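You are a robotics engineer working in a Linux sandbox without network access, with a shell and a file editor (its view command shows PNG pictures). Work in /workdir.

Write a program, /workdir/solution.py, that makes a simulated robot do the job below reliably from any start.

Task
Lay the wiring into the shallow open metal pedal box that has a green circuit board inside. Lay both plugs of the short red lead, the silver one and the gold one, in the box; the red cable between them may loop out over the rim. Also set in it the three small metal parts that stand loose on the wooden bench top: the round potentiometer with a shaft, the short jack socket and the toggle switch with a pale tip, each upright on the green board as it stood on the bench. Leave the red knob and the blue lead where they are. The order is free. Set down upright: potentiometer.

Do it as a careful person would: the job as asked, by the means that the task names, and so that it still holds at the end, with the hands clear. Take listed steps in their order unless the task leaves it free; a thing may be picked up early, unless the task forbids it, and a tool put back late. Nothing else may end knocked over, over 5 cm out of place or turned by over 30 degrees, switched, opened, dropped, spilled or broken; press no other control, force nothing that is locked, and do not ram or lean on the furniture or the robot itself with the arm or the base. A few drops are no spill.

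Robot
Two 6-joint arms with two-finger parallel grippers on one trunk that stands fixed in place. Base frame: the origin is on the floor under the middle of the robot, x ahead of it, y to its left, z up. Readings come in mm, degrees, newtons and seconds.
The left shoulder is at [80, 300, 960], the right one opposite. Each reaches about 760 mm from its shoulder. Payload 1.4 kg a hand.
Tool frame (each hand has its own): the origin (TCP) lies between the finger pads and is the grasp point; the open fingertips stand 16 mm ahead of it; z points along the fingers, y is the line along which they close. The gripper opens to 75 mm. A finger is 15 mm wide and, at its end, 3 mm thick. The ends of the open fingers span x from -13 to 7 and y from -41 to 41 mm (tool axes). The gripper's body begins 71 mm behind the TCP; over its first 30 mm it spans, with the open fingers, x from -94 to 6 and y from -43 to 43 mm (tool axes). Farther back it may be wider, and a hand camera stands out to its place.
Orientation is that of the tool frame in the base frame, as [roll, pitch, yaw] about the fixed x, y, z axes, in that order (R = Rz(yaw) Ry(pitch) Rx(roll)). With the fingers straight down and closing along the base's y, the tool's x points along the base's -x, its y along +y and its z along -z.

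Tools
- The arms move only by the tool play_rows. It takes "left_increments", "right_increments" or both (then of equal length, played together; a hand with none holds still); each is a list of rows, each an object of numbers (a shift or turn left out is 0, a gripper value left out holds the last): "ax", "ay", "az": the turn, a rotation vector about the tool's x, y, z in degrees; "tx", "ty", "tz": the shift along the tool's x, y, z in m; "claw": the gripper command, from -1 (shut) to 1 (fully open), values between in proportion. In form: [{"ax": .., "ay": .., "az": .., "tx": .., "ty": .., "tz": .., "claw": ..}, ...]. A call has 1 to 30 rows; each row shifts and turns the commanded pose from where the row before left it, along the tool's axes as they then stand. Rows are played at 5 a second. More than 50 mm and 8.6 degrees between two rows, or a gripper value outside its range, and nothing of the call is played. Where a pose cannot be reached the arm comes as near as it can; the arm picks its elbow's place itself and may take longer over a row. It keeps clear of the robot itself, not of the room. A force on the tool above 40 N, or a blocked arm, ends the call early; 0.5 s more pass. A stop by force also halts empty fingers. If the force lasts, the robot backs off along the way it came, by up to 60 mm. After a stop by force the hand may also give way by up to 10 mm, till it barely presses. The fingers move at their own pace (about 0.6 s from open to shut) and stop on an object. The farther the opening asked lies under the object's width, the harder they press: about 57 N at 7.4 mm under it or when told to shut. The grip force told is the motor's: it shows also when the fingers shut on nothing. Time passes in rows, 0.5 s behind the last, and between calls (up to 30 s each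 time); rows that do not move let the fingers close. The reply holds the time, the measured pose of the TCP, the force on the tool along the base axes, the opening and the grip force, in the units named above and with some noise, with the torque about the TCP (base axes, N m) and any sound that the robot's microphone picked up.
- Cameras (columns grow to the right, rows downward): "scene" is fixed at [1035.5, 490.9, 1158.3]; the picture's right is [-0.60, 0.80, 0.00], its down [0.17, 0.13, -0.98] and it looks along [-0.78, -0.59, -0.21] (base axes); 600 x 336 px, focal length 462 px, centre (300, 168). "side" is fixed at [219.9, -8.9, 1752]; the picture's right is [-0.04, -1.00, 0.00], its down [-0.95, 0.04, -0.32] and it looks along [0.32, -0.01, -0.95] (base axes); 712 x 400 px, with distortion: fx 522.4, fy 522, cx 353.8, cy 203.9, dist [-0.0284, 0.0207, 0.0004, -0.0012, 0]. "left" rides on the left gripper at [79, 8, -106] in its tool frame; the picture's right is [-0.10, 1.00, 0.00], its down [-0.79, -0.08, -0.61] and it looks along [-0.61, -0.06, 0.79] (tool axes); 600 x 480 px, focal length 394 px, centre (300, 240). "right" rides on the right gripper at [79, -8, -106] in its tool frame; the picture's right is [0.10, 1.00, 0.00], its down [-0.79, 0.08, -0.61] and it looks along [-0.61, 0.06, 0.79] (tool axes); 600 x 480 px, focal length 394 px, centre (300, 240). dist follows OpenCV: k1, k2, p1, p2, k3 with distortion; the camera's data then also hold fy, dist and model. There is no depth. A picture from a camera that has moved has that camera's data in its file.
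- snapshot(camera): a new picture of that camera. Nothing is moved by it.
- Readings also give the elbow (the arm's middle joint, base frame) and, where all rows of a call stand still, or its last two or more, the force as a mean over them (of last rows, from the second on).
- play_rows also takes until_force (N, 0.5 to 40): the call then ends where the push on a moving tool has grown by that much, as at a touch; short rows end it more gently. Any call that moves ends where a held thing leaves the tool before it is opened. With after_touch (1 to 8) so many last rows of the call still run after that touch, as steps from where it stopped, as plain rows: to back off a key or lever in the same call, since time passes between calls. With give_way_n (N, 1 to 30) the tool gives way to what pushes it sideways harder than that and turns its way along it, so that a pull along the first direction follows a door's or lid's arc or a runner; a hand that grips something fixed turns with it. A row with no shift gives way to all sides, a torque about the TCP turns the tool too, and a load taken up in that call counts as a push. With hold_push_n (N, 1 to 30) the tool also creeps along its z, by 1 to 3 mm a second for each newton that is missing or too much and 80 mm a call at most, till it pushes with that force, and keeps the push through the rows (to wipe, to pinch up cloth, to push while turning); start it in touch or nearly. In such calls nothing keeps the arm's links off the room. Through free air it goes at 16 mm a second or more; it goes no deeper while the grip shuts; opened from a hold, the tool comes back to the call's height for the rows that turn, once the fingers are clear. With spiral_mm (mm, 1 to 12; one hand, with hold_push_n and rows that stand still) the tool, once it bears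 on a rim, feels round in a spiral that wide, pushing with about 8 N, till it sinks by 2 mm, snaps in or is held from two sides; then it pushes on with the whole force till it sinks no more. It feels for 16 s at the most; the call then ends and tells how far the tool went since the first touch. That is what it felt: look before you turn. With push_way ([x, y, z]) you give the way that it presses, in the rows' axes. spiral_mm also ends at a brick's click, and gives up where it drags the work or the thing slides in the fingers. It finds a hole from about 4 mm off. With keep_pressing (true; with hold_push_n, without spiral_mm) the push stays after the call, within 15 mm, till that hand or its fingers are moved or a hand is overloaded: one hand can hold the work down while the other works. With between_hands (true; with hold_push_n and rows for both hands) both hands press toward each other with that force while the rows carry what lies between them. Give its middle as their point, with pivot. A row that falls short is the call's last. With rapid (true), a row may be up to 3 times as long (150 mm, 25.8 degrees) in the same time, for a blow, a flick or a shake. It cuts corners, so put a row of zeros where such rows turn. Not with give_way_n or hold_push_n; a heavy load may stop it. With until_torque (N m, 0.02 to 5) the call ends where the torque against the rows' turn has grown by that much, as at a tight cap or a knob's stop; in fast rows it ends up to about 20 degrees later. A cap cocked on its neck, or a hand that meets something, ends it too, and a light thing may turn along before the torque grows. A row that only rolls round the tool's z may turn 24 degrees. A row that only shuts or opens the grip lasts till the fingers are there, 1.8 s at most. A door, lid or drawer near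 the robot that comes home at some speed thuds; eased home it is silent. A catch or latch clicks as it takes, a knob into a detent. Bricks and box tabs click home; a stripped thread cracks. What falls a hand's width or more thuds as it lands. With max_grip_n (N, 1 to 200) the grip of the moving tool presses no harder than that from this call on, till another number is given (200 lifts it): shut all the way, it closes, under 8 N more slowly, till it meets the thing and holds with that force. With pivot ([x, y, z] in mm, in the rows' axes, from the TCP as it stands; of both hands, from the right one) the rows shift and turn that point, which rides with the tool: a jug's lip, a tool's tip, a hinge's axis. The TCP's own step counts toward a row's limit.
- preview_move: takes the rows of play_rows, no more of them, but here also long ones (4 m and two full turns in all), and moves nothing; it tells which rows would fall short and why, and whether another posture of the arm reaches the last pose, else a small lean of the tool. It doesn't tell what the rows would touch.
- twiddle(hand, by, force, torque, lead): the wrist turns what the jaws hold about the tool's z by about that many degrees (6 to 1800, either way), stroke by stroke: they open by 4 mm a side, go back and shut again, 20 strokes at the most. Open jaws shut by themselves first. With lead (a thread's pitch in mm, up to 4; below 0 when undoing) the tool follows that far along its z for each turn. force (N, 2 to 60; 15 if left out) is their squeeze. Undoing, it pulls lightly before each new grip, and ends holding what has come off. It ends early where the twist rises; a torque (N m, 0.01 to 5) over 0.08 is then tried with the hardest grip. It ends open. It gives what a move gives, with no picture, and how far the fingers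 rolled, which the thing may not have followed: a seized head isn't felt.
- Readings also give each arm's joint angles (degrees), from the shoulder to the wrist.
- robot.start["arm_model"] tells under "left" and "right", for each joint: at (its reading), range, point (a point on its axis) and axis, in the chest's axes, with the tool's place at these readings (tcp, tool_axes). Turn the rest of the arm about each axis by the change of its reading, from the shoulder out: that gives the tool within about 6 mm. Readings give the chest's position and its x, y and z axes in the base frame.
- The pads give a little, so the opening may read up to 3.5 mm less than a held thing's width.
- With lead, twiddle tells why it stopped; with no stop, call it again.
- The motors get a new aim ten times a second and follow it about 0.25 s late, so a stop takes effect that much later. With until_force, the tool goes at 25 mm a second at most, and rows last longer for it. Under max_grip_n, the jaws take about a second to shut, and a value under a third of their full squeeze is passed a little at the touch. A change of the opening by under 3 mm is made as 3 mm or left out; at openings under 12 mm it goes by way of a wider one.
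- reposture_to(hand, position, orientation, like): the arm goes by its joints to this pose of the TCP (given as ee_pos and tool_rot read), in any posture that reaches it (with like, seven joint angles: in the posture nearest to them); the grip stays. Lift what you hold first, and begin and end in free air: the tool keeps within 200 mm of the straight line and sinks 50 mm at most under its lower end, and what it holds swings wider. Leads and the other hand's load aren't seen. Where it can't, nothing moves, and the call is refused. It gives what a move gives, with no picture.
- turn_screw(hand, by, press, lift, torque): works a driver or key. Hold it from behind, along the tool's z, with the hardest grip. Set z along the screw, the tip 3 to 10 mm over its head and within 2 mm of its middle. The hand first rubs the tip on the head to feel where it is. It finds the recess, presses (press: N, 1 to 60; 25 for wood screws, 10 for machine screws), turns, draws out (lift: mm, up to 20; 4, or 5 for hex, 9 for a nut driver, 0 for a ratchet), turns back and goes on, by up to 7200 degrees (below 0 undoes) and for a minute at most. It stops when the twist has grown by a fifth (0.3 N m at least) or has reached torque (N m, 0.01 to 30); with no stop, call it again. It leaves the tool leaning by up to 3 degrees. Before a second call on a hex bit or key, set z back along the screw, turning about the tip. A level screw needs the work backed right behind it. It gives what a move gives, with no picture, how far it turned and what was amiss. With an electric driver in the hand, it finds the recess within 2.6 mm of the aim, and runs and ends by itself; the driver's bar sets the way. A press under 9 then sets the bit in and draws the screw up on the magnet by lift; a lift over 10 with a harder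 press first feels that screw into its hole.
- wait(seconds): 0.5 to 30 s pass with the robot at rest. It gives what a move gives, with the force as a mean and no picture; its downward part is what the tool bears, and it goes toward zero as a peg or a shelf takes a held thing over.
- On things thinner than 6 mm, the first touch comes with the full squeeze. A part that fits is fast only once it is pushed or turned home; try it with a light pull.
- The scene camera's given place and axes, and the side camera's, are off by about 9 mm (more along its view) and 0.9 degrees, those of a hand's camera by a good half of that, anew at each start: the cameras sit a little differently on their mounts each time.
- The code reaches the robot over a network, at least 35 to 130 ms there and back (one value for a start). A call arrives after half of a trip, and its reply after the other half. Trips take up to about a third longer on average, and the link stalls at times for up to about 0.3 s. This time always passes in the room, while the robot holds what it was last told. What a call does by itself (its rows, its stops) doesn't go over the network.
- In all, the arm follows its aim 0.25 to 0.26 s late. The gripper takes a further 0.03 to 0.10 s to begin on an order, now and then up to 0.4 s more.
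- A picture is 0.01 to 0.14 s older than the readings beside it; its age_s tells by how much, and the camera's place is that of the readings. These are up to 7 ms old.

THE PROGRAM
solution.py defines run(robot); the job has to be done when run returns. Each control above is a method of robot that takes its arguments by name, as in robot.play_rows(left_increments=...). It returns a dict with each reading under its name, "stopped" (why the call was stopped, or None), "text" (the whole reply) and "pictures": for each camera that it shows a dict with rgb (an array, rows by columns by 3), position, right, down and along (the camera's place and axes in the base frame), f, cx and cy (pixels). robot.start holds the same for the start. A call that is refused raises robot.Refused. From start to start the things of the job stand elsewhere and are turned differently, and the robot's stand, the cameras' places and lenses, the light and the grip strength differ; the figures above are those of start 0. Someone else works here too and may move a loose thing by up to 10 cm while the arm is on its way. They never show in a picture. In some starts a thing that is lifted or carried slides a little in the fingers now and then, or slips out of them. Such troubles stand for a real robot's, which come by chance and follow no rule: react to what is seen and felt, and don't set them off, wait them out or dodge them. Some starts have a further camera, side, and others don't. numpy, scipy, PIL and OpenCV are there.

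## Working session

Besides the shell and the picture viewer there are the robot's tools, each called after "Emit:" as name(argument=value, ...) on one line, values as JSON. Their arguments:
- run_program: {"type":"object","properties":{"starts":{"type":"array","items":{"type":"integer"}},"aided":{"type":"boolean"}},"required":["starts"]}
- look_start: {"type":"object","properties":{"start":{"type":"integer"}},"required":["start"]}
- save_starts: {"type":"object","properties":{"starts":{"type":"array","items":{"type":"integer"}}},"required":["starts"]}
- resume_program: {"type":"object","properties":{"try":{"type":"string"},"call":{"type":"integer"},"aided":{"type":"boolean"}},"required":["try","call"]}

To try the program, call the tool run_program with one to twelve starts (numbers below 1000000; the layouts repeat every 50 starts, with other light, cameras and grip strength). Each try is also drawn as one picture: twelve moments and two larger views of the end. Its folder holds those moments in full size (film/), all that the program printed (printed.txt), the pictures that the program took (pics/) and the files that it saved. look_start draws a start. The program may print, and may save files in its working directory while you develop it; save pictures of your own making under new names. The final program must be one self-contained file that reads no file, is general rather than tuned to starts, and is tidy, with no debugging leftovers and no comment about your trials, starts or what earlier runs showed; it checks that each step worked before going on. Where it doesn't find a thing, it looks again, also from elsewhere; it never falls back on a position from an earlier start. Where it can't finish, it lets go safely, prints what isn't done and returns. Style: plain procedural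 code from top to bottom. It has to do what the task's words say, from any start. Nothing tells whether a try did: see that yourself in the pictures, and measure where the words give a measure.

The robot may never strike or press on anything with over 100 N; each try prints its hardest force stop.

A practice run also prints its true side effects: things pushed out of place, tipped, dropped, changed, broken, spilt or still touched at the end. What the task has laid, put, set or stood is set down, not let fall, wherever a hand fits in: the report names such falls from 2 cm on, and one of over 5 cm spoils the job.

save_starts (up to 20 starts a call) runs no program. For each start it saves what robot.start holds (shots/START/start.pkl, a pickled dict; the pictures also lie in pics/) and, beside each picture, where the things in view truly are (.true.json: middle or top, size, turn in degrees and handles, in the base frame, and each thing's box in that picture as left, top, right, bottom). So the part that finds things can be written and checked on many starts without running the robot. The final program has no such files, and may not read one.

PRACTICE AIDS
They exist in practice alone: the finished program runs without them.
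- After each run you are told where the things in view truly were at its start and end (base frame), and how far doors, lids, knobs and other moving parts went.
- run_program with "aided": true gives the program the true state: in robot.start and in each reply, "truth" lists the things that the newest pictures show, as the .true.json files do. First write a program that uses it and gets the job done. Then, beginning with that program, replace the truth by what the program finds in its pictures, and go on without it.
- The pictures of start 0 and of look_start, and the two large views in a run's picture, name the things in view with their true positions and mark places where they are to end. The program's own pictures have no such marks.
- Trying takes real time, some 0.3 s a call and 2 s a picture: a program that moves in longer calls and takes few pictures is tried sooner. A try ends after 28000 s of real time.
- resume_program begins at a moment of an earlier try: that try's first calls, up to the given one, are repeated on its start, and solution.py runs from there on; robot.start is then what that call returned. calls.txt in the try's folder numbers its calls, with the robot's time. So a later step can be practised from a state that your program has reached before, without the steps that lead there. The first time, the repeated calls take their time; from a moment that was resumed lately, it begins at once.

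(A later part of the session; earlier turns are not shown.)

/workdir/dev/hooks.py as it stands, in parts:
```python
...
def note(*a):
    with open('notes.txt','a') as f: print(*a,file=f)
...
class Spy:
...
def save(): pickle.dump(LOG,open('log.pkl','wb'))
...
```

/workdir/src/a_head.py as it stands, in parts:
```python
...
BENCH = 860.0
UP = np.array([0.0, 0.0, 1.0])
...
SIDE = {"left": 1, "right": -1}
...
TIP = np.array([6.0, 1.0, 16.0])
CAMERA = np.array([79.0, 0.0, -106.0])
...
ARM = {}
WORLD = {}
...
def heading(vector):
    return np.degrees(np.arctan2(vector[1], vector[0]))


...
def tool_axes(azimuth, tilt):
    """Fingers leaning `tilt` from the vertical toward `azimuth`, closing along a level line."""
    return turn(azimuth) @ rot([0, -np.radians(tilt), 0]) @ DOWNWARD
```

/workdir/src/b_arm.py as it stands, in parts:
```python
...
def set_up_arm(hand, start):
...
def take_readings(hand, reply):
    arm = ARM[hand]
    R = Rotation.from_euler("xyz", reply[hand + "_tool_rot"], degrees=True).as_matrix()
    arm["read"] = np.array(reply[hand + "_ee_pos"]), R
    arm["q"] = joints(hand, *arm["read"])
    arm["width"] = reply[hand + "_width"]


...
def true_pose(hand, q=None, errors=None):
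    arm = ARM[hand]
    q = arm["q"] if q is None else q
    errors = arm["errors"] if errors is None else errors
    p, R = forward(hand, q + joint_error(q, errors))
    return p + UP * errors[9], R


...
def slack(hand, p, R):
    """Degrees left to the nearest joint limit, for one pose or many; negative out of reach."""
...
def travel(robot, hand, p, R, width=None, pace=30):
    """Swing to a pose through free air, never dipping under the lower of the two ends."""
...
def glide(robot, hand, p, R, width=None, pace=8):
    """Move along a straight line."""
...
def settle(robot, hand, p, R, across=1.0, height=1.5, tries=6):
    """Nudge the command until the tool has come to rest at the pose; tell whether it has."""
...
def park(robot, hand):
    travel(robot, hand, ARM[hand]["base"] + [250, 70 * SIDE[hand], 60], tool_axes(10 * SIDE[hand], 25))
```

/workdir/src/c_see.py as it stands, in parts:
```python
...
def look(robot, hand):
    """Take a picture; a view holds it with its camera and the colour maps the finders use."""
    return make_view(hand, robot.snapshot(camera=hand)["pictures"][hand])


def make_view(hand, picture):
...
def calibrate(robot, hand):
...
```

View /workdir/m.png

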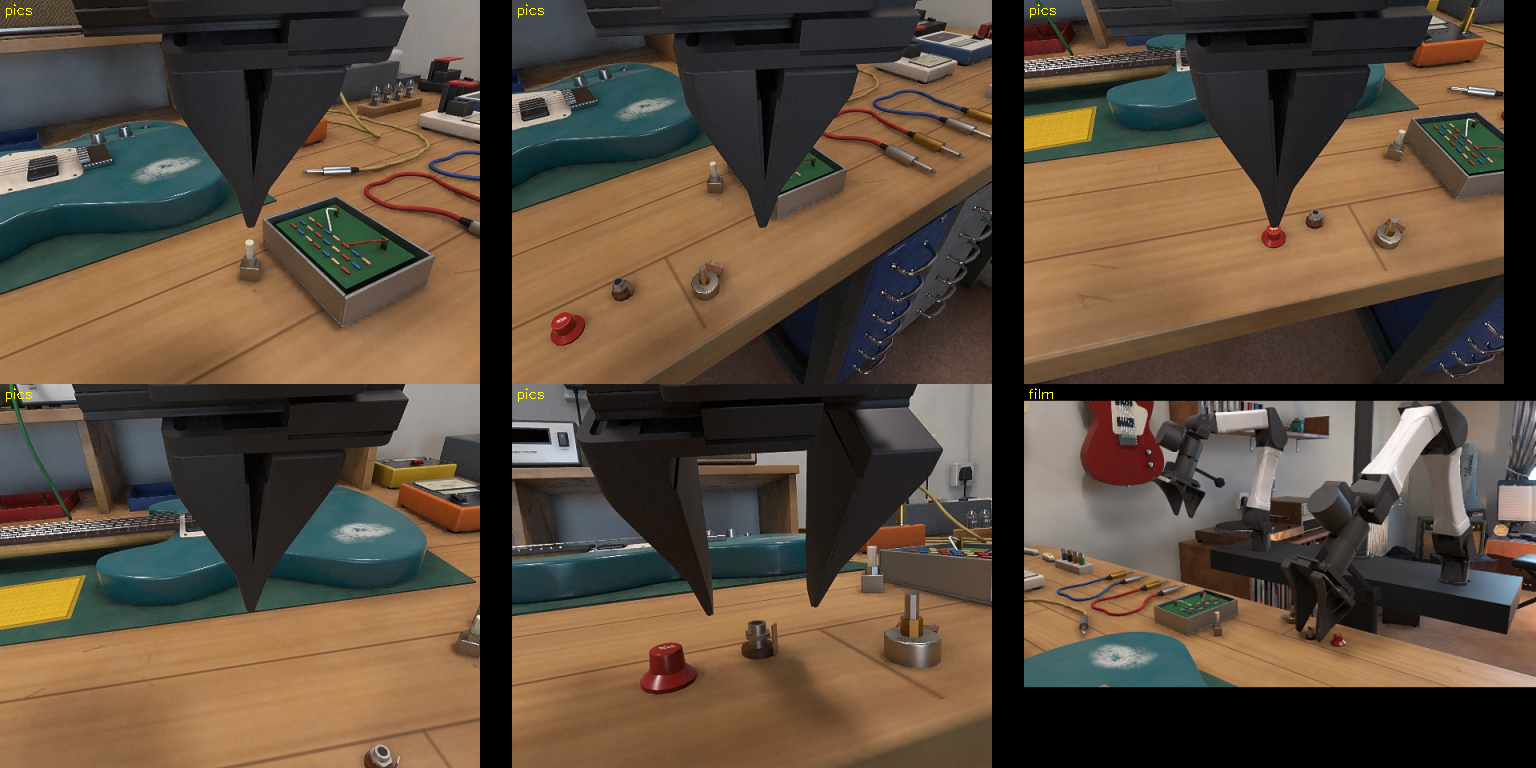

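```bash
cd /workdir && cat src/a_head.py src/b_arm.py
```

```text
"""Lay the red lead's plugs in the pedal box and stand the three loose parts on its board.

Both hands first find the box and calibrate their arm and camera on the board's resistors.
Each thing is then found, gripped, carried, set down and checked with the hand cameras.
Lengths are mm and a pose is (position, rotation matrix). Heights count from BENCH; the
calibration measures how each arm really stands to it.
"""
import itertools

import cv2
import numpy as np
from scipy.optimize import least_squares
from scipy.spatial.transform import Rotation

BENCH = 860.0
UP = np.array([0.0, 0.0, 1.0])
DOWNWARD = np.diag([-1.0, 1.0, -1.0])
SIDE = {"left": 1, "right": -1}

# The box in its own frame: half length, half width and height.
RIM = np.array([60.0, 47.5, 40.0])
BOARD = np.array([50.0, 38.0, 37.0])
RESISTORS = np.array([[36 - 12 * i, 26 - 11 * j, 38.8] for j in range(3) for i in range(7)])
RESISTOR_COLOURS = np.array([(i + j) % 3 for j in range(3) for i in range(7)])

# The hand in its tool frame.
TIP = np.array([6.0, 1.0, 16.0])
CAMERA = np.array([79.0, 0.0, -106.0])
FRICTION = np.radians([0.12, 0.4, 0.4, 0.3, 0.2, 0.2])

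ARM = {}
WORLD = {}


class Trouble(Exception):
    """A step did not work out."""


# ---------------------------------------------------------------- geometry

def rot(vector):
    return cv2.Rodrigues(np.asarray(vector, float))[0]


def unrot(R):
    return Rotation.from_matrix(R).as_rotvec()


def turn(degrees):
    return rot(UP * np.radians(degrees))


def heading(vector):
    return np.degrees(np.arctan2(vector[1], vector[0]))


def wrap(degrees, period=360):
    return (degrees + period / 2) % period - period / 2


def norm(vectors):
    return np.linalg.norm(vectors, axis=-1)


def ramp(value, middle, width):
    return np.clip((value - middle) / width + 0.5, 0, 1)


def tool_axes(azimuth, tilt):
    """Fingers leaning `tilt` from the vertical toward `azimuth`, closing along a level line."""
    return turn(azimuth) @ rot([0, -np.radians(tilt), 0]) @ DOWNWARD


# ---------------------------------------------------------------- arm model

def set_up_arm(hand, start):
    model = start["arm_model"][hand]
    base, shoulder, _, elbow, pitch, yaw, roll = np.array(model["point"]) + start["chest position"]
    axis = np.array(model["axis"][6])
    wrist = roll + axis * ((yaw - roll) @ axis)
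    tcp = np.array(model["tcp"]) + start["chest position"]
    arm = ARM[hand] = {
        "base": np.array([base[0], base[1], shoulder[2]]),
        "links": [norm((shoulder - base)[:2]), norm(elbow - shoulder), norm(pitch - elbow), norm(wrist - pitch)],
        "tcp": np.array(model["tool_axes"]) @ (tcp - wrist),
        "errors": np.zeros(13), "mount": np.zeros(3), "sightings": [], "load": None,
    }
    take_readings(hand, start)
    arm["command"] = arm["read"]
    arm["wrist_limit"] = arm["q"][3] + np.radians(model["range"][4][1] - model["at"][4])


def take_readings(hand, reply):
    arm = ARM[hand]
    R = Rotation.from_euler("xyz", reply[hand + "_tool_rot"], degrees=True).as_matrix()
    arm["read"] = np.array(reply[hand + "_ee_pos"]), R
    arm["q"] = joints(hand, *arm["read"])
    arm["width"] = reply[hand + "_width"]


def joints(hand, p, R):
    """Angles (base, upper arm's rise, elbow bend, wrist bend, yaw, roll) for one pose or many."""
    arm = ARM[hand]
    offset, upper, fore, link = arm["links"]
    w = p - R @ arm["tcp"] - arm["base"]
    base = np.arctan2(w[..., 1], w[..., 0])
    M = R @ DOWNWARD
    c, s = np.cos(base)[..., None], np.sin(base)[..., None]
    outward, across = c * M[..., 0, :] + s * M[..., 1, :], c * M[..., 1, :] - s * M[..., 0, :]
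    lean = -np.arctan2(outward[..., 2], M[..., 2, 2])
    r = norm(w[..., :2]) - offset - link * np.sin(lean)
    z = w[..., 2] + link * np.cos(lean)
    bend = np.arccos(np.clip((r * r + z * z - upper ** 2 - fore ** 2) / (2 * upper * fore), -1, 1))
    rise = np.arctan2(z, r) + np.arctan2(fore * np.sin(bend), upper + fore * np.cos(bend))
    return np.stack([base, rise, bend, rise - bend + np.pi / 2 - lean,
                     -np.arcsin(np.clip(across[..., 2], -1, 1)), np.arctan2(across[..., 0], across[..., 1])], -1)


def forward(hand, q):
    arm = ARM[hand]
    offset, upper, fore, link = arm["links"]
    angles = np.array([q[1], q[1] - q[2], q[1] - q[2] - q[3]])
    lengths = np.array([upper, fore, link])
    plane = rot(UP * q[0])
    R = plane @ rot([0, -angles[2] - np.pi / 2, 0]) @ rot([q[4], 0, 0]) @ rot(UP * q[5]) @ DOWNWARD
    wrist = arm["base"] + plane @ [offset + lengths @ np.cos(angles), 0, lengths @ np.sin(angles)]
    return wrist + R @ arm["tcp"], R


def joint_error(q, errors):
    """True minus read angles: an offset in each joint and the sag of those that bear weight."""
    upper, fore, hand = np.cos([q[1], q[1] - q[2], q[1] - q[2] - q[3]])
    sag = errors[6:9] * [1.0 - upper, fore - 0.8, hand - 0.5]
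    return np.radians(errors[:6] + np.r_[0, sag, 0, 0])


def true_pose(hand, q=None, errors=None):
    arm = ARM[hand]
    q = arm["q"] if q is None else q
    errors = arm["errors"] if errors is None else errors
    p, R = forward(hand, q + joint_error(q, errors))
    return p + UP * errors[9], R


def joints_for(hand, p, R):
    """The angles that will be read when the tool truly has this pose."""
    errors = ARM[hand]["errors"]
    q = joints(hand, p - UP * errors[9], R)
    return q - joint_error(q, errors)


def slack(hand, p, R):
    """Degrees left to the nearest joint limit, for one pose or many; negative out of reach."""
    arm = ARM[hand]
    q = np.degrees(joints(hand, p - UP * arm["errors"][9], R))
    bend = q[..., 2]
    q = q - arm["errors"][:6]
    return np.min([np.minimum(bend, q[..., 2]) - 16, np.degrees(arm["wrist_limit"]) - 3 - q[..., 3],
                   110 - q[..., 1], 140 - q[..., 2], 70 - abs(q[..., 4]), 110 - abs(q[..., 5])], axis=0)


# ---------------------------------------------------------------- motion

def play(robot, hand, poses, width=None, **options):
    """Command these poses one row each; Trouble if the arm is stopped on the way."""
    arm = ARM[hand]
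    for first in range(0, len(poses), 30):
        rows = []
        p0, R0 = arm["command"]
        for p, R in poses[first:first + 30]:
            step = np.r_[R0.T @ (p - p0) / 1000, np.degrees(unrot(R0.T @ R))]
            rows.append(dict(zip(("tx", "ty", "tz", "ax", "ay", "az"), step.tolist())))
            p0, R0 = p, R
        if width is not None:
            rows[0]["claw"] = float(np.clip(width / 37.5 - 1, -1, 1))
        reply = robot.play_rows(**{hand + "_increments": rows}, **options)
        take_readings(hand, reply)
        arm["command"] = p0, R0
        if reply["stopped"] or norm(arm["read"][0] - p0) > 30:
            arm["command"] = arm["read"]
            raise Trouble(f"the {hand} arm was stopped ({reply['stopped']})")


def run_through(robot, hand, path, width=None):
    """Follow joint waypoints, leading each joint a little to make up for its friction."""
    now = joints(hand, *ARM[hand]["command"])
    lead = now - ARM[hand]["q"]
    poses = []
    for before, q in zip([ARM[hand]["q"]] + path, path):
        lead = np.clip(lead + (q - before), -FRICTION, FRICTION)
        poses.append(forward(hand, q + lead))
    play(robot, hand, poses, width)


def lowest(p, R):
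    return min((p + R @ TIP)[2], (p + R @ CAMERA)[2] - 20)


def travel(robot, hand, p, R, width=None, pace=30):
    """Swing to a pose through free air, never dipping under the lower of the two ends."""
    q0, q1 = ARM[hand]["q"], joints_for(hand, p, R)
    here = true_pose(hand)
    floor = min(lowest(*here), lowest(p, R))
    swing = np.degrees(abs(q1[0] - q0[0]) + norm(unrot(turn(np.degrees(q1[0] - q0[0])) @ here[1] @ R.T)))
    count = int(max(1.3 * norm(p - here[0]) / pace, swing / 5, np.degrees(abs(q1 - q0).max()) / 7)) + 2
    path = []
    for share in np.linspace(0, 1, count + 1)[1:]:
        q = q0 + (q1 - q0) * (share + share * share * (3 - 2 * share)) / 2
        pose = true_pose(hand, q)
        q[1] += max(0, floor - lowest(*pose)) / norm((pose[0] - ARM[hand]["base"])[:2])
        path.append(q)
    run_through(robot, hand, path, width)


def glide(robot, hand, p, R, width=None, pace=8):
    """Move along a straight line."""
    p0, R0 = true_pose(hand)
    twist = unrot(R @ R0.T)
    count = int(max(norm(p - p0) / pace, np.degrees(norm(twist)) / 3)) + 1
    shares = np.linspace(0, 1, count + 1)[1:]
    run_through(robot, hand, [joints_for(hand, p0 + (p - p0) * s, rot(twist * s) @ R0) for s in shares], width)


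def settle(robot, hand, p, R, across=1.0, height=1.5, tries=6):
    """Nudge the command until the tool has come to rest at the pose; tell whether it has."""
    arm = ARM[hand]
    for attempt in range(tries + 1):
        miss = p - true_pose(hand)[0]
        if norm(miss[:2]) < across and abs(miss[2]) < height:
            return True
        if attempt < tries:
            now, axes = arm["command"]
            play(robot, hand, [(now + 0.7 * miss * min(1, 6 / norm(miss)), axes)])
    return False


def set_fingers(robot, hand, width, **options):
    play(robot, hand, [ARM[hand]["command"]] * 3, width, **options)


def park(robot, hand):
    travel(robot, hand, ARM[hand]["base"] + [250, 70 * SIDE[hand], 60], tool_axes(10 * SIDE[hand], 25))
```

```bash
cd /workdir && cat src/c_see.py dev/hooks.py dev/e5.py
```

```text
# ---------------------------------------------------------------- pictures

def camera_pose(hand, view, errors=None):
    """Where the camera truly stood for a view."""
    arm = ARM[hand]
    errors = arm["errors"] if errors is None else errors
    p, R = true_pose(hand, view["q"], errors)
    return p + R @ (view["offset"] + arm["mount"]), R @ rot(np.radians(errors[10:])) @ view["axes"]


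def look(robot, hand):
    """Take a picture; a view holds it with its camera and the colour maps the finders use."""
    return make_view(hand, robot.snapshot(camera=hand)["pictures"][hand])


def make_view(hand, picture):
    arm = ARM[hand]
    axes = Rotation.from_matrix(np.array([picture[k] for k in ("right", "down", "along")]).T).as_matrix()
    if "camera" not in arm:
        p, R = arm["read"]
        arm["camera"] = R.T @ (picture["position"] - p), R.T @ axes
    offset, mounting = arm["camera"]
    R = axes @ mounting.T
    rgb = cv2.GaussianBlur(picture["rgb"].astype(np.float32), (0, 0), 0.7)
    logs = np.log(rgb + 8)
    red, yellow = logs[..., 0] - logs[..., 1], logs[..., 1] - logs[..., 2]
    lighter = logs[..., 1] - cv2.blur(logs[..., 1], (21, 21))
    view = {
        "hand": hand, "q": joints(hand, picture["position"] - R @ offset, R), "offset": offset, "axes": mounting,
        "f": picture["f"], "centre": np.array([picture["cx"], picture["cy"]]) - 0.5, "width": arm["width"],
        "rgb": rgb, "logs": logs, "red": red, "yellow": yellow,
        "green": ramp(-red, 0.25, 0.25) * ramp(yellow, 0.25, 0.15),
        "dots": [ramp(red, 0.4, 0.3), ramp(-yellow, 0, 0.3) * ramp(-red, 0.12, 0.1),
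                 ramp(-abs(red - 0.14), -0.24, 0.18) * ramp(yellow, 0.14, 0.1) * ramp(lighter, 0, 0.3)],
    }
    view["eye"], view["R"] = camera_pose(hand, view)
    return view


def project(view, points):
    local = (np.asarray(points) - view["eye"]) @ view["R"]
    return local[..., :2] / np.maximum(local[..., 2:], 1) * view["f"] + view["centre"]


def on_plane(view, pixels, z):
    flat = (np.asarray(pixels, float) - view["centre"]) / view["f"]
    rays = np.concatenate([flat, np.ones_like(flat[..., :1])], -1) @ view["R"].T
    return view["eye"] + rays * (z - view["eye"][2]) / np.minimum(rays[..., 2:], -1e-3)


def sample(image, pixels):
    grid = np.asarray(pixels, np.float32).reshape(-1, pixels.shape[-2], 2)
    return cv2.remap(image, grid[..., 0], grid[..., 1], cv2.INTER_LINEAR).reshape(pixels.shape[:-1] + image.shape[2:])


def look_pose(hand, target, distance, swivel=0, lean=0):
    """The steepest pose in reach that shows the target in the part of the picture the fingers leave free."""
    azimuth = heading(target - ARM[hand]["base"]) + swivel
    for extra in range(0, 200, 20):
        for tilt in range(lean, 50, 3):
            R = tool_axes(azimuth, tilt)
            p = target - R @ (CAMERA + (distance + extra) * np.array([-0.34, 0, 0.94]))
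            if lowest(p, R) > BENCH + 95 and slack(hand, p, R) > 4:
                return p, R
    raise Trouble(f"the {hand} hand cannot look at {np.round(target)}")


def look_at(robot, hand, target, distance, swivel=0, lean=0, width=0):
    travel(robot, hand, *look_pose(hand, np.asarray(target, float), distance, swivel, lean), width)
    return look(robot, hand)


# ---------------------------------------------------------------- the box and the calibration

def guess_board(view):
    """Rough poses of the box, best first, from matching the board's pattern to the large green patches."""
    _, _, stats, middles = cv2.connectedComponentsWithStats((view["green"] > 0.5).astype(np.uint8))
    grid = np.mgrid[-55:56, -55:56][::-1].transpose(1, 2, 0) * 2.0
    guesses = []
    for patch, lift in itertools.product(1 + np.argsort(-stats[1:, 4])[:2], (-25, 0, 25)):
        middle = on_plane(view, middles[patch], BENCH + BOARD[2] + lift)
        if stats[patch, 4] < 300 or norm(middle - view["eye"]) > 700:
            continue
        pixels = project(view, middle + np.pad(grid, ((0, 0), (0, 0), (0, 1))))
        top = np.dstack([sample(image, pixels) for image in [view["green"]] + view["dots"]])
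        top[..., 1:] *= cv2.blur(top[..., 0], (9, 9))[..., None] > 0.3
        for yaw, pattern in board_patterns():
            _, score, _, at = cv2.minMaxLoc(cv2.matchTemplate(top, pattern, cv2.TM_CCORR))
            guesses.append((score, middle + np.r_[(np.array(at) - 20) * 2, -BOARD[2]], turn(yaw)))
    return [guess[1:] for guess in sorted(guesses, key=lambda guess: -guess[0])[:4]]


def board_patterns():
    if "patterns" not in WORLD:
        grid = np.mgrid[-35:36, -35:36][::-1].transpose(1, 2, 0) * 2.0
        WORLD["patterns"] = []
        for yaw in range(0, 360, 6):
            local = grid @ turn(yaw)[:2, :2]
            spots = np.exp(-((local[:, :, None] - RESISTORS[:, :2]) ** 2 / [32, 18]).sum(-1))
            layers = [np.clip((BOARD[:2] - abs(local)).min(-1) / 4, -1, 1)]
            layers += [spots @ (2.0 + 4 * (RESISTOR_COLOURS == colour)) - 1 for colour in range(3)]
            WORLD["patterns"].append((yaw, np.dstack(layers).astype(np.float32)))
    return WORLD["patterns"]


def board_marks(view, p, R, reach):
    """Resistors and board edges near their expected places: (model point, direction, pixel) each."""
    marks = []
    disc = np.mgrid[-12:13, -12:13].reshape(2, -1).T / 12
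    for point, colour in zip(RESISTORS, RESISTOR_COLOURS):
        middle = project(view, p + R @ point)
        steps = project(view, p + (point + np.eye(3)) @ R.T) - middle
        spread = steps * np.array([[4 + reach], [1.5 + reach], [1.5]])
        window = np.linalg.cholesky(2 * spread.T @ spread + 2 * np.eye(2))
        pixels = middle + disc @ window.T
        weight = sample(view["dots"][colour], pixels) * (norm(disc) < 1)
        area = sum(abs(np.linalg.det(steps[pair])) * size for pair, size in (([0, 1], 24), ([0, 2], 24), ([1, 2], 9)))
        if 0.35 < weight.sum() * np.linalg.det(window) / 144 / area < 1.7:
            marks += [(point, direction, weight @ pixels / weight.sum()) for direction in np.eye(2)]
    green = np.maximum(view["rgb"][..., 1] - view["rgb"][..., 0], 0) * cv2.dilate(view["green"], np.ones((5, 5)))
    eye = R.T @ (view["eye"] - p)
    for axis, sign, share in itertools.product((0, 1), (-1, 1), np.linspace(-0.9, 0.9, 9)):
        if eye[2] - BOARD[2] < 0.55 * (sign * eye[axis] - BOARD[axis]):
            continue
        point = BOARD * ([sign, share, 1] if axis == 0 else [share, sign, 1])
        at, along, out = project(view, p + (point + [np.zeros(3), np.eye(3)[1 - axis], np.eye(3)[axis] * sign]) @ R.T)
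        along = (along - at) / norm(along - at)
        out = out - at - along * (along @ (out - at))
        steps = np.arange(-int(norm(out) * reach * 2 + 3), int(norm(out) * reach * 2 + 3) + 0.1, 0.5)
        out /= norm(out)
        pixels = at + steps[:, None] * out + np.arange(-2, 3)[:, None, None] * along
        profile = sample(green, pixels).mean(0)
        drop = profile[:-2] - profile[2:]
        if inside(view, pixels).all() and drop.max() > 5 and profile[-1] < 0.5 * profile[0]:
            weight = np.maximum(drop - 0.6 * drop.max(), 0) * (abs(np.arange(len(drop)) - drop.argmax()) < 4)
            marks.append((point, out, at + out * (weight @ steps[1:-1]) / weight.sum()))
    return [np.array(column) for column in zip(*marks)]


def inside(view, pixels):
    return ((pixels > 1) & (pixels < np.array(view["rgb"].shape[1::-1]) - 2)).all(-1)


def fit_board(view, p, R, stiffness=0.07):
    """Refine a pose of the box; gives the pose and how many marks agree with it."""
    for reach in (4, 3, 2, 1, 1):
        marks = board_marks(view, p, R, reach)
        if not marks or len(marks[0]) < 12:
            return p, R, 0
        points, directions, pixels = marks

        def misses(x):
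            seen = project(view, p + x[:3] + points @ (rot(x[3:] / 100) @ R).T)
            return np.r_[((seen - pixels) * directions).sum(1), x * [0.07, 0.07, 0.07, stiffness, stiffness, 0.07]]

        fit = least_squares(misses, np.zeros(6), loss="cauchy", f_scale=0.6 * reach)
        p, R = p + fit.x[:3], rot(fit.x[3:] / 100) @ R
    return p, R, int((abs(fit.fun[:-6]) < 0.8).sum())


def find_board(view, enough=52):
    for p, R in guess_board(view):
        p, R, count = fit_board(view, p, R)
        if count >= enough and R[2, 2] > 0.98:
            return p, R
    return None


def measure_fingers(views):
    """Shift of the camera on its mount, from the fingertips that stay dark in all views; None if unclear."""
    view, brightest = views[-1], np.max([view["rgb"][..., 0] for view in views], axis=0)
    tips = np.array([[TIP[0], sign * (view["width"] / 2 + TIP[1]), TIP[2]] for sign in (-1, 1)])
    onboard = dict(view, eye=view["offset"], R=view["axes"])
    seen = []
    for tip in tips:
        left, top = np.round(project(onboard, tip)).astype(int) - 45
        patch = cv2.resize(brightest[top:top + 91, left:left + 91], None, fx=3, fy=3)
        ground, finger = np.percentile(patch[:90], 30), np.percentile(patch[-40:], 10)
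        _, labels, stats, _ = cv2.connectedComponentsWithStats((patch < (ground + finger) / 2).astype(np.uint8))
        if ground < 1.7 * finger or len(stats) < 2:
            return None
        pixels = np.argwhere(labels == 1 + stats[1:, 4].argmax())[:, ::-1] / 3 + [left - 1 / 3, top - 1 / 3]
        reach = pixels @ -np.array([0.1 * SIDE[view["hand"]], 1]) / 1.005
        end = pixels[reach > reach.max() - 2]
        if not 2.5 < np.ptp(end[:, 0]) < 10 or end[:, 1].min() < top + 2:
            return None
        seen.append(end.mean(0) - [0, 1])
    fit = least_squares(lambda x: (project(onboard, tips - x) - seen).ravel(), np.zeros(3))
    return fit.x if abs(fit.fun).max() < 2.5 and norm(fit.x) < 20 else None


def fit_calibration():
    """Fit the joint errors of both arms and the box's place to all sightings; gives the worst misfit."""
    hands = [hand for hand in ARM if ARM[hand]["sightings"]]
    spread = np.array([0.7, 1.2, 1.5, 2.5, 2.5, 2.5, 1.2, 1.2, 1.2, 6, 0.5, 0.5, 0.5])
    p0, R0 = WORLD["box"]

    def misses(x):
        p, R = p0 + [x[0], x[1], 0], turn(x[2]) @ R0
        out = []
        for hand, errors in zip(hands, x[3:].reshape(-1, 13)):
            for view, (seen_p, seen_R) in ARM[hand]["sightings"]:
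                eye, axes = camera_pose(hand, view, errors)
                out += [(eye + axes @ seen_p - p - UP * BOARD[2]) / 1.2, np.degrees(unrot(axes @ seen_R @ R.T)) / 0.3]
        return np.r_[np.ravel(out), (x[3:].reshape(-1, 13) / spread).ravel()]

    fit = least_squares(misses, np.concatenate([np.zeros(3)] + [ARM[hand]["errors"] for hand in hands]))
    WORLD["box"] = p0 + [fit.x[0], fit.x[1], 0], turn(fit.x[2]) @ R0
    for hand, errors in zip(hands, fit.x[3:].reshape(-1, 13)):
        ARM[hand]["errors"] = errors
    return abs(fit.fun[:-13 * len(hands)]).max()


def add_sighting(view):
    box = find_board(view)
    if box is None:
        return False
    p, R = box
    WORLD.setdefault("box", (np.r_[p[:2], BENCH], turn(heading(R[:, 0]))))
    seen = view["R"].T @ (p + R[:, 2] * BOARD[2] - view["eye"]), view["R"].T @ R
    ARM[view["hand"]]["sightings"].append(({key: view[key] for key in ("q", "offset", "axes")}, seen))
    WORLD["misfit"] = fit_calibration()
    return True


def calibrate(robot, hand):
    arm = ARM[hand]
    places = [[x, y * SIDE[hand], BENCH] for y in (0, -120, 120) for x in (540, 440, 640)]
    if "box" in WORLD:
        places.insert(0, WORLD["box"][0])
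    if not any(add_sighting(look_at(robot, hand, place, 340)) for place in places):
        raise Trouble("the box is not to be found")
    views = []
    for distance, swivel, lean in ((220, 0, 0), (240, 25, 15), (240, -25, 15), (260, 0, 30),
                                   (300, 15, 0), (300, -15, 0), (200, 10, 25), (200, -10, 25)):
        views.append(look_at(robot, hand, WORLD["box"][0] + UP * BOARD[2], distance, swivel, lean, 75))
        add_sighting(views[-1])
        mount = measure_fingers(views) if len(views) > 3 else None
        if mount is not None:
            arm["mount"] = mount
            WORLD["misfit"] = fit_calibration()
            return
    raise Trouble(f"the {hand} fingertips do not show clearly")


# ---- dev hooks
import pickle, time
LOG=[]
def note(*a):
    with open('notes.txt','a') as f: print(*a,file=f)
np.set_printoptions(precision=1,suppress=True,linewidth=200)
class Spy:
    def __init__(s,r): s.r=r; s.start=r.start; s.Refused=r.Refused; s.truth=r.start.get('truth'); s.n=0; s.t=0
    def __getattr__(s,k):
        f=getattr(s.r,k)
        def g(**kw):
            r=f(**kw); s.n+=1; s.t=r.get('t',s.t)
            if r.get('truth'): s.truth=r['truth']
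            if k=='snapshot' and kw['camera'] in ARM:
                h=kw['camera']; pic=dict(r['pictures'][h]); pic['png']=cv2.imencode('.png',pic.pop('rgb'))[1]
                LOG.append(dict(h=h,pic=pic,n=s.n,t=s.t,truth=r.get('truth'),arm={a:(list(b) if isinstance(b,list) else b) for a,b in ARM[h].items()},world=pickle.loads(pickle.dumps({a:b for a,b in WORLD.items() if a!='patterns'})),tag=TAG[0]))
            if k=='play_rows' and 'sound' in r['text']: note('SOUND',[l for l in r['text'].split('\n') if 'sound' in l])
            return r
        return g
TAG=['']
def save(): pickle.dump(LOG,open('log.pkl','wb'))
def tru(robot,name):
    T={t['name']:t for t in robot.truth}; b=T['open pedal chassis']; t=T[name]
    p,R=WORLD['box']; Rb=turn(b['yaw'])
    loc=Rb.T@(np.array(t['centre'])-b['centre']+[0,0,20])
    return p+R@loc,loc,t
def run(robot):
    robot=Spy(robot)
    try: main(robot)
    finally: save()
def pickplace(robot,h,src,az,tilt,dst,az2,w,rel):
    R=tool_axes(az,tilt); tip=R@(TIP*[1,0,1]); p=src-tip
    back=-R[:,2]*25+UP*15
    travel(robot,h,p+back+UP*50,R,w); glide(robot,h,p+back,R); settle(robot,h,p+back,R); look(robot,h)
    glide(robot,h,p,R,pace=5); note('glide miss',true_pose(h)[0]-p); ok=settle(robot,h,p,R); note('settled',ok,true_pose(h)[0]-p,robot.n); look(robot,h)
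    set_fingers(robot,h,0,max_grip_n=25); note('width',ARM[h]['width']); look(robot,h)
    glide(robot,h,p+UP*75-R[:,2]*10,R); look(robot,h); note('width',ARM[h]['width'])
    R=tool_axes(az2,tilt); tip=R@(TIP*[1,0,1]); p=dst-tip
    back=-R[:,2]*15+UP*25
    note('slack',slack(h,p+back,R))
    travel(robot,h,p+back,R,pace=20); settle(robot,h,p+back,R); look(robot,h)
    glide(robot,h,p,R,pace=4); note('glide miss',true_pose(h)[0]-p); ok=settle(robot,h,p,R); note('settled',ok,true_pose(h)[0]-p,robot.n); look(robot,h); robot.snapshot(camera='scene')
    set_fingers(robot,h,ARM[h]['width']+rel); look(robot,h)
    glide(robot,h,p-R[:,2]*30+UP*35,R); look(robot,h)
def main(robot):
    for h in SIDE:
        set_up_arm(h,robot.start); make_view(h,robot.start['pictures'][h])
        p,R=true_pose(h); glide(robot,h,p+[-30,0,90],R,pace=25); park(robot,h)
    for h in ('right','left'):
        calibrate(robot,h); note(h,ARM[h]['errors'],ARM[h]['mount'],len(ARM[h]['sightings']),WORLD['misfit'],WORLD['box'][0],heading(WORLD['box'][1][:,0]))
        if h=='right': park(robot,h)
    h='left'
    TAG[0]='survey'
    for t in ([600,60],[470,80],[470,250],[620,260]): look_at(robot,h,t+[BENCH],300)
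    TAG[0]=''
    bp,bR=WORLD['box']
    for name,g,loc in (('spare jack',3,[-30,-22]),('potentiometer',12,[-5,15]),('spare toggle',22,[-35,25])):
        c=tru(robot,name)[0]; dst=bp+bR@(loc+[37+g])
        note(name,c); TAG[0]=name
        pickplace(robot,h,np.r_[c[:2],BENCH+g],heading(c-ARM[h]['base']),44,dst,heading(dst-ARM[h]['base']),45,10)
        note('result',tru(robot,name)[1:])
    look_at(robot,h,bp+UP*37,240)
    for name in ('spare jack','potentiometer','spare toggle'): note('result',tru(robot,name)[1:])
    park(robot,h)
```

```bash
cd /workdir && ls runs/008_start0 runs/008_start0/pics runs/008_start0/film && cat runs/008_start0/notes.txt && tail -30 runs/008_start0/calls.txt && cat dev/mont.py dev/crop.py
```

```text
runs/008_start0:
calls.txt
film
film.png
log.pkl
notes.txt
pics
printed.txt
solution.py

runs/008_start0/film:
00_0s.png
01_6s.png
02_12s.png
03_18s.png
04_26s.png
05_35s.png
06_46s.png
07_52s.png
08_59s.png
09_64s.png
10_70s.png
11_71s.png

runs/008_start0/pics:
000_left.json
000_left.png
000_right.json
000_right.png
000_scene.json
000_scene.png
000_side.json
000_side.png
008_right.json
008_right.png
010_right.json
010_right.png
013_right.json
013_right.png
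015_right.json
015_right.png
018_right.json
018_right.png
022_left.json
022_left.png
024_left.json
024_left.png
027_left.json
027_left.png
029_left.json
029_left.png
032_left.json
032_left.png
035_left.json
035_left.png
037_left.json
037_left.png
039_left.json
039_left.png
042_left.json
042_left.png
045_left.json
045_left.png
right [-0.   0.2 -0.3  2.4 -2.1 -0.3  0.2  0.2  0.6  6.6  0.2  0.2  0. ] [-3.1 -0.   5.8] 5 1.2715198019329441 [579.1 -38.  860. ] -3.4704791299897724
left [-0.6  0.1 -0.1  1.7  0.6 -3.3  0.6  0.4  0.5  6.3 -0.3  0.3  0.1] [-1.1  5.7  1.2] 5 1.280405279731364 [578.2 -34.9 860. ] -3.0980958871178736
spare jack [525.6 180.2 868. ]
glide miss [-3.8  0.3  8.1]
13 26.0 s play_rows
14 26.2 s snapshot
15 31.0 s play_rows
16 35.3 s play_rows
17 35.5 s snapshot
18 38.1 s play_rows
19 38.3 s snapshot
20 41.4 s play_rows
21 41.5 s snapshot
22 46.4 s play_rows
23 46.5 s snapshot
24 49.7 s play_rows
25 49.8 s snapshot
26 52.5 s play_rows
27 52.7 s snapshot
28 54.6 s play_rows
29 54.8 s snapshot
30 57.1 s play_rows
31 57.2 s snapshot
32 59.3 s play_rows
33 59.5 s snapshot
34 62.4 s play_rows
35 64.2 s play_rows
36 64.4 s snapshot
37 66.7 s play_rows
38 67.5 s play_rows
39 68.4 s play_rows
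40 69.2 s play_rows
41 70.1 s play_rows
42 70.9 s play_rows
import cv2,numpy as np,sys,os
# usage: mont.py cols scale files...
cols=int(sys.argv[1]); sc=float(sys.argv[2]); fs=sys.argv[3:]
ims=[]
for f in fs:
    im=cv2.imread(f)
    if any(k in os.path.basename(f) for k in('left','right')): im=im[::-1,::-1].copy()
    im=cv2.resize(im,None,fx=sc,fy=sc,interpolation=cv2.INTER_CUBIC if sc>1 else cv2.INTER_AREA)
    cv2.putText(im,'/'.join(f.split('/')[-3::2])[-28:],(4,14),0,.45,(0,255,255),1)
    ims.append(im)
H=max(i.shape[0] for i in ims);W=max(i.shape[1] for i in ims)
rows=(len(ims)+cols-1)//cols
out=np.zeros((rows*H,cols*W,3),np.uint8)
for k,i in enumerate(ims): out[k//cols*H:k//cols*H+i.shape[0],k%cols*W:k%cols*W+i.shape[1]]=i
cv2.imwrite('/workdir/m.png',out)
import cv2,numpy as np,sys
# crop.py cols size(out) file:x:y:half ...   (coordinates in the upright picture)
cols=int(sys.argv[1]); S=int(sys.argv[2]); ims=[]
for a in sys.argv[3:]:
    f,x,y,h=a.split(':'); x,y,h=int(x),int(y),int(h)
    im=cv2.imread(f)
    if 'left' in f or 'right' in f: im=im[::-1,::-1].copy()
    im=cv2.copyMakeBorder(im,h,h,h,h,0)[y:y+2*h,x:x+2*h]
    ims.append(cv2.resize(im,(S,S),interpolation=cv2.INTER_CUBIC))
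while len(ims)%cols: ims.append(ims[0]*0)
cv2.imwrite('/workdir/m.png',np.vstack([np.hstack(ims[i:i+cols]) for i in range(0,len(ims),cols)]))
```

```bash
cd /workdir && python3 - <<'E'
import json
t=json.load(open('shots/0/pics/000_side.true.json'))
for x in (t if isinstance(t,list) else t.get('things',t)): print(x)
E
python3 dev/mont.py 2 1 runs/008_start0/pics/045_left.png runs/008_start0/film/11_71s.png
```

```text
{'name': 'red lead silver plug', 'centre': [513.0, -185.0, 867.0], 'size': [15.0, 15.0, 64.0], 'yaw': -90.0, 'tilt': 90, 'foot_top_z': [860.0, 875.0], 'box': [443, 183, 454, 227]}
{'name': 'open pedal chassis', 'centre': [583.0, -31.0, 880.0], 'size': [120.0, 95.0, 40.0], 'yaw': -3.0, 'tilt': 0, 'foot_top_z': [860.0, 900.0], 'box': [335, 139, 389, 206]}
{'name': 'red lead gold plug', 'centre': [513.0, -245.0, 867.0], 'size': [15.0, 15.0, 64.0], 'yaw': 90.0, 'tilt': 90, 'foot_top_z': [860.0, 875.0], 'box': [476, 182, 486, 226]}
{'name': 'potentiometer', 'centre': [492.0, 122.0, 875.0], 'size': [24.0, 24.0, 30.0], 'yaw': 36.0, 'tilt': 0, 'foot_top_z': [860.0, 890.0], 'box': [271, 215, 290, 233]}
{'name': 'spare jack', 'centre': [530.0, 184.0, 868.0], 'size': [18.0, 17.0, 16.0], 'yaw': 136.0, 'tilt': 0, 'foot_top_z': [860.0, 876.0], 'box': [239, 202, 249, 212]}
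{'name': 'spare toggle', 'centre': [610.0, 49.0, 880.0], 'size': [18.0, 14.0, 40.0], 'yaw': -130.0, 'tilt': 0, 'foot_top_z': [860.0, 900.0], 'box': [312, 154, 324, 169]}
{'name': 'blue lead silver plug', 'centre': [513.0, -325.0, 867.0], 'size': [15.0, 15.0, 64.0], 'yaw': -90.0, 'tilt': 90, 'foot_top_z': [860.0, 875.0], 'box': [519, 181, 529, 196]}
{'name': 'spare knob', 'centre': [520.0, 230.0, 867.0], 'size': [25.0, 25.0, 15.0], 'yaw': 90.0, 'tilt': 0, 'foot_top_z': [860.0, 875.0], 'box': [212, 207, 226, 221]}
{'name': 'blue lead gold plug', 'centre': [513.0, -385.0, 867.0], 'size': [15.0, 15.0, 64.0], 'yaw': 90.0, 'tilt': 90, 'foot_top_z': [860.0, 875.0]}
{'name': 'blue lead', 'centre': [625.0, -349.0, 864.0], 'corners': [[555.0, -325.0, 867.0], [555.0, -385.0, 867.0], [662.0, -399.0, 863.0], [662.0, -297.0, 863.0]], 'top_z': 867.0, 'box': [495, 124, 558, 181]}
{'name': 'red lead', 'centre': [625.0, -209.0, 864.0], 'corners': [[555.0, -185.0, 867.0], [555.0, -245.0, 867.0], [659.0, -257.0, 863.0], [662.0, -158.0, 863.0]], 'top_z': 867.0, 'box': [422, 126, 485, 184]}
{'name': 'rechargeable battery', 'centre': [550.0, -505.0, 889.0], 'size': [14.0, 14.0, 50.0], 'yaw': -90.0, 'tilt': 0, 'foot_top_z': [864.0, 914.0], 'box': [619, 167, 636, 182]}
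{'name': 'rechargeable battery', 'centre': [550.0, -535.0, 889.0], 'size': [14.0, 14.0, 50.0], 'yaw': -90.0, 'tilt': 0, 'foot_top_z': [864.0, 914.0], 'box': [635, 167, 653, 182]}
{'name': 'battery holder', 'centre': [550.0, -550.0, 871.0], 'size': [130.0, 40.0, 22.0], 'yaw': -90.0, 'tilt': 0, 'foot_top_z': [860.0, 882.0], 'box': [606, 166, 685, 192]}
{'name': 'rechargeable battery', 'centre': [550.0, -565.0, 889.0], 'size': [14.0, 14.0, 50.0], 'yaw': -90.0, 'tilt': 0, 'foot_top_z': [864.0, 914.0], 'box': [652, 166, 670, 181]}
{'name': 'rechargeable battery', 'centre': [550.0, -595.0, 889.0], 'size': [14.0, 14.0, 50.0], 'yaw': -90.0, 'tilt': 0, 'foot_top_z': [864.0, 914.0], 'box': [667, 166, 686, 180]}
```

View /workdir/m.png

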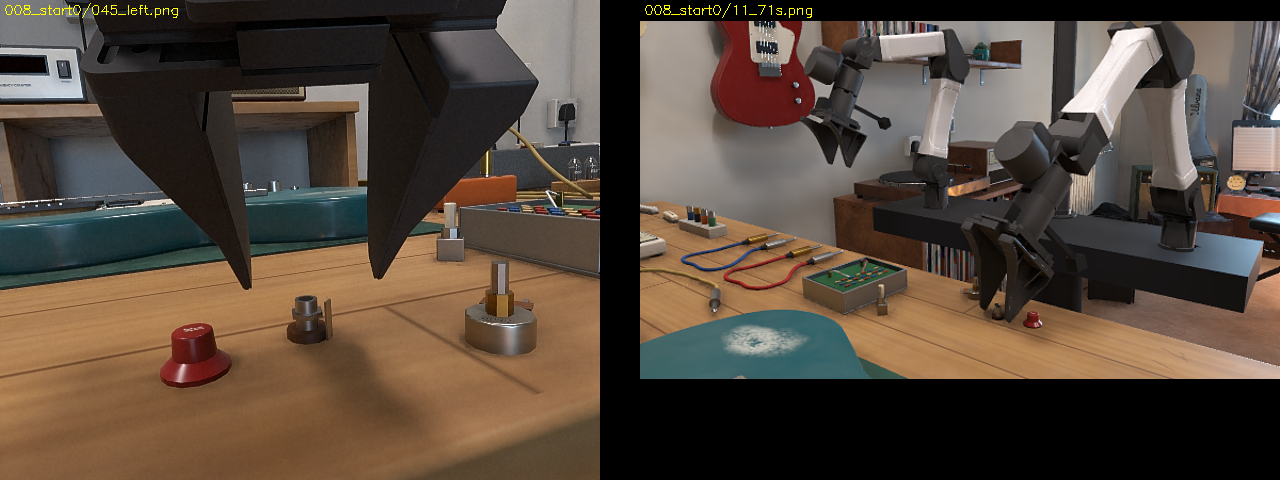

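```bash
cd /workdir && cat > dev/e6.py <<'E'
def run(robot):
    robot=Spy(robot)
    try: main(robot)
    finally: save()
def main(robot):
    for h in SIDE:
        set_up_arm(h,robot.start); make_view(h,robot.start['pictures'][h])
        p,R=true_pose(h); glide(robot,h,p+[-30,0,90],R,pace=25); park(robot,h)
    for h in ('right','left'):
        calibrate(robot,h); note(h,ARM[h]['errors'],ARM[h]['mount'],len(ARM[h]['sightings']),WORLD['misfit'],WORLD['box'][0],heading(WORLD['box'][1][:,0]))
        if h=='right': park(robot,h)
    note('calibrated at',robot.n)
    h='left'
    spot=np.array([570,330,BENCH])
    for tilt,w in ((30,20),(37,20),(44,20),(44,45),(50,20)):
        R=tool_axes(heading(spot-ARM[h]['base']),tilt); p=spot-R@(TIP*[1,0,1])
        note('tilt',tilt,w,'slack',slack(h,p,R))
        travel(robot,h,p+UP*40,R,w); glide(robot,h,p+UP*20,R); settle(robot,h,p+UP*20,R)
        for k in range(12):
            c,A=ARM[h]['command']
            R0=A; step=A.T@[0,0,-.003]
            r=robot.play_rows(left_increments=[dict(tx=step[0],ty=step[1],tz=step[2]),{}]); take_readings(h,r); ARM[h]['command']=(c-UP*3,A)
            tp,tR=true_pose(h)
            note(k,'tip',tp+tR@(TIP*[1,0,1])-spot,'cmd-read',ARM[h]['command'][0]-ARM[h]['read'][0],'F',np.array(r['left_contact_force']),r['stopped'],'cam',(tp+tR@CAMERA)-UP*BENCH)
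            if k in (3,11): look(robot,h)
        robot.snapshot(camera='scene')
        glide(robot,h,p+UP*40,R)
    park(robot,h)
E
cat src/a_head.py src/b_arm.py src/c_see.py dev/hooks.py dev/e6.py > solution.py
```

```text
(no output)
```

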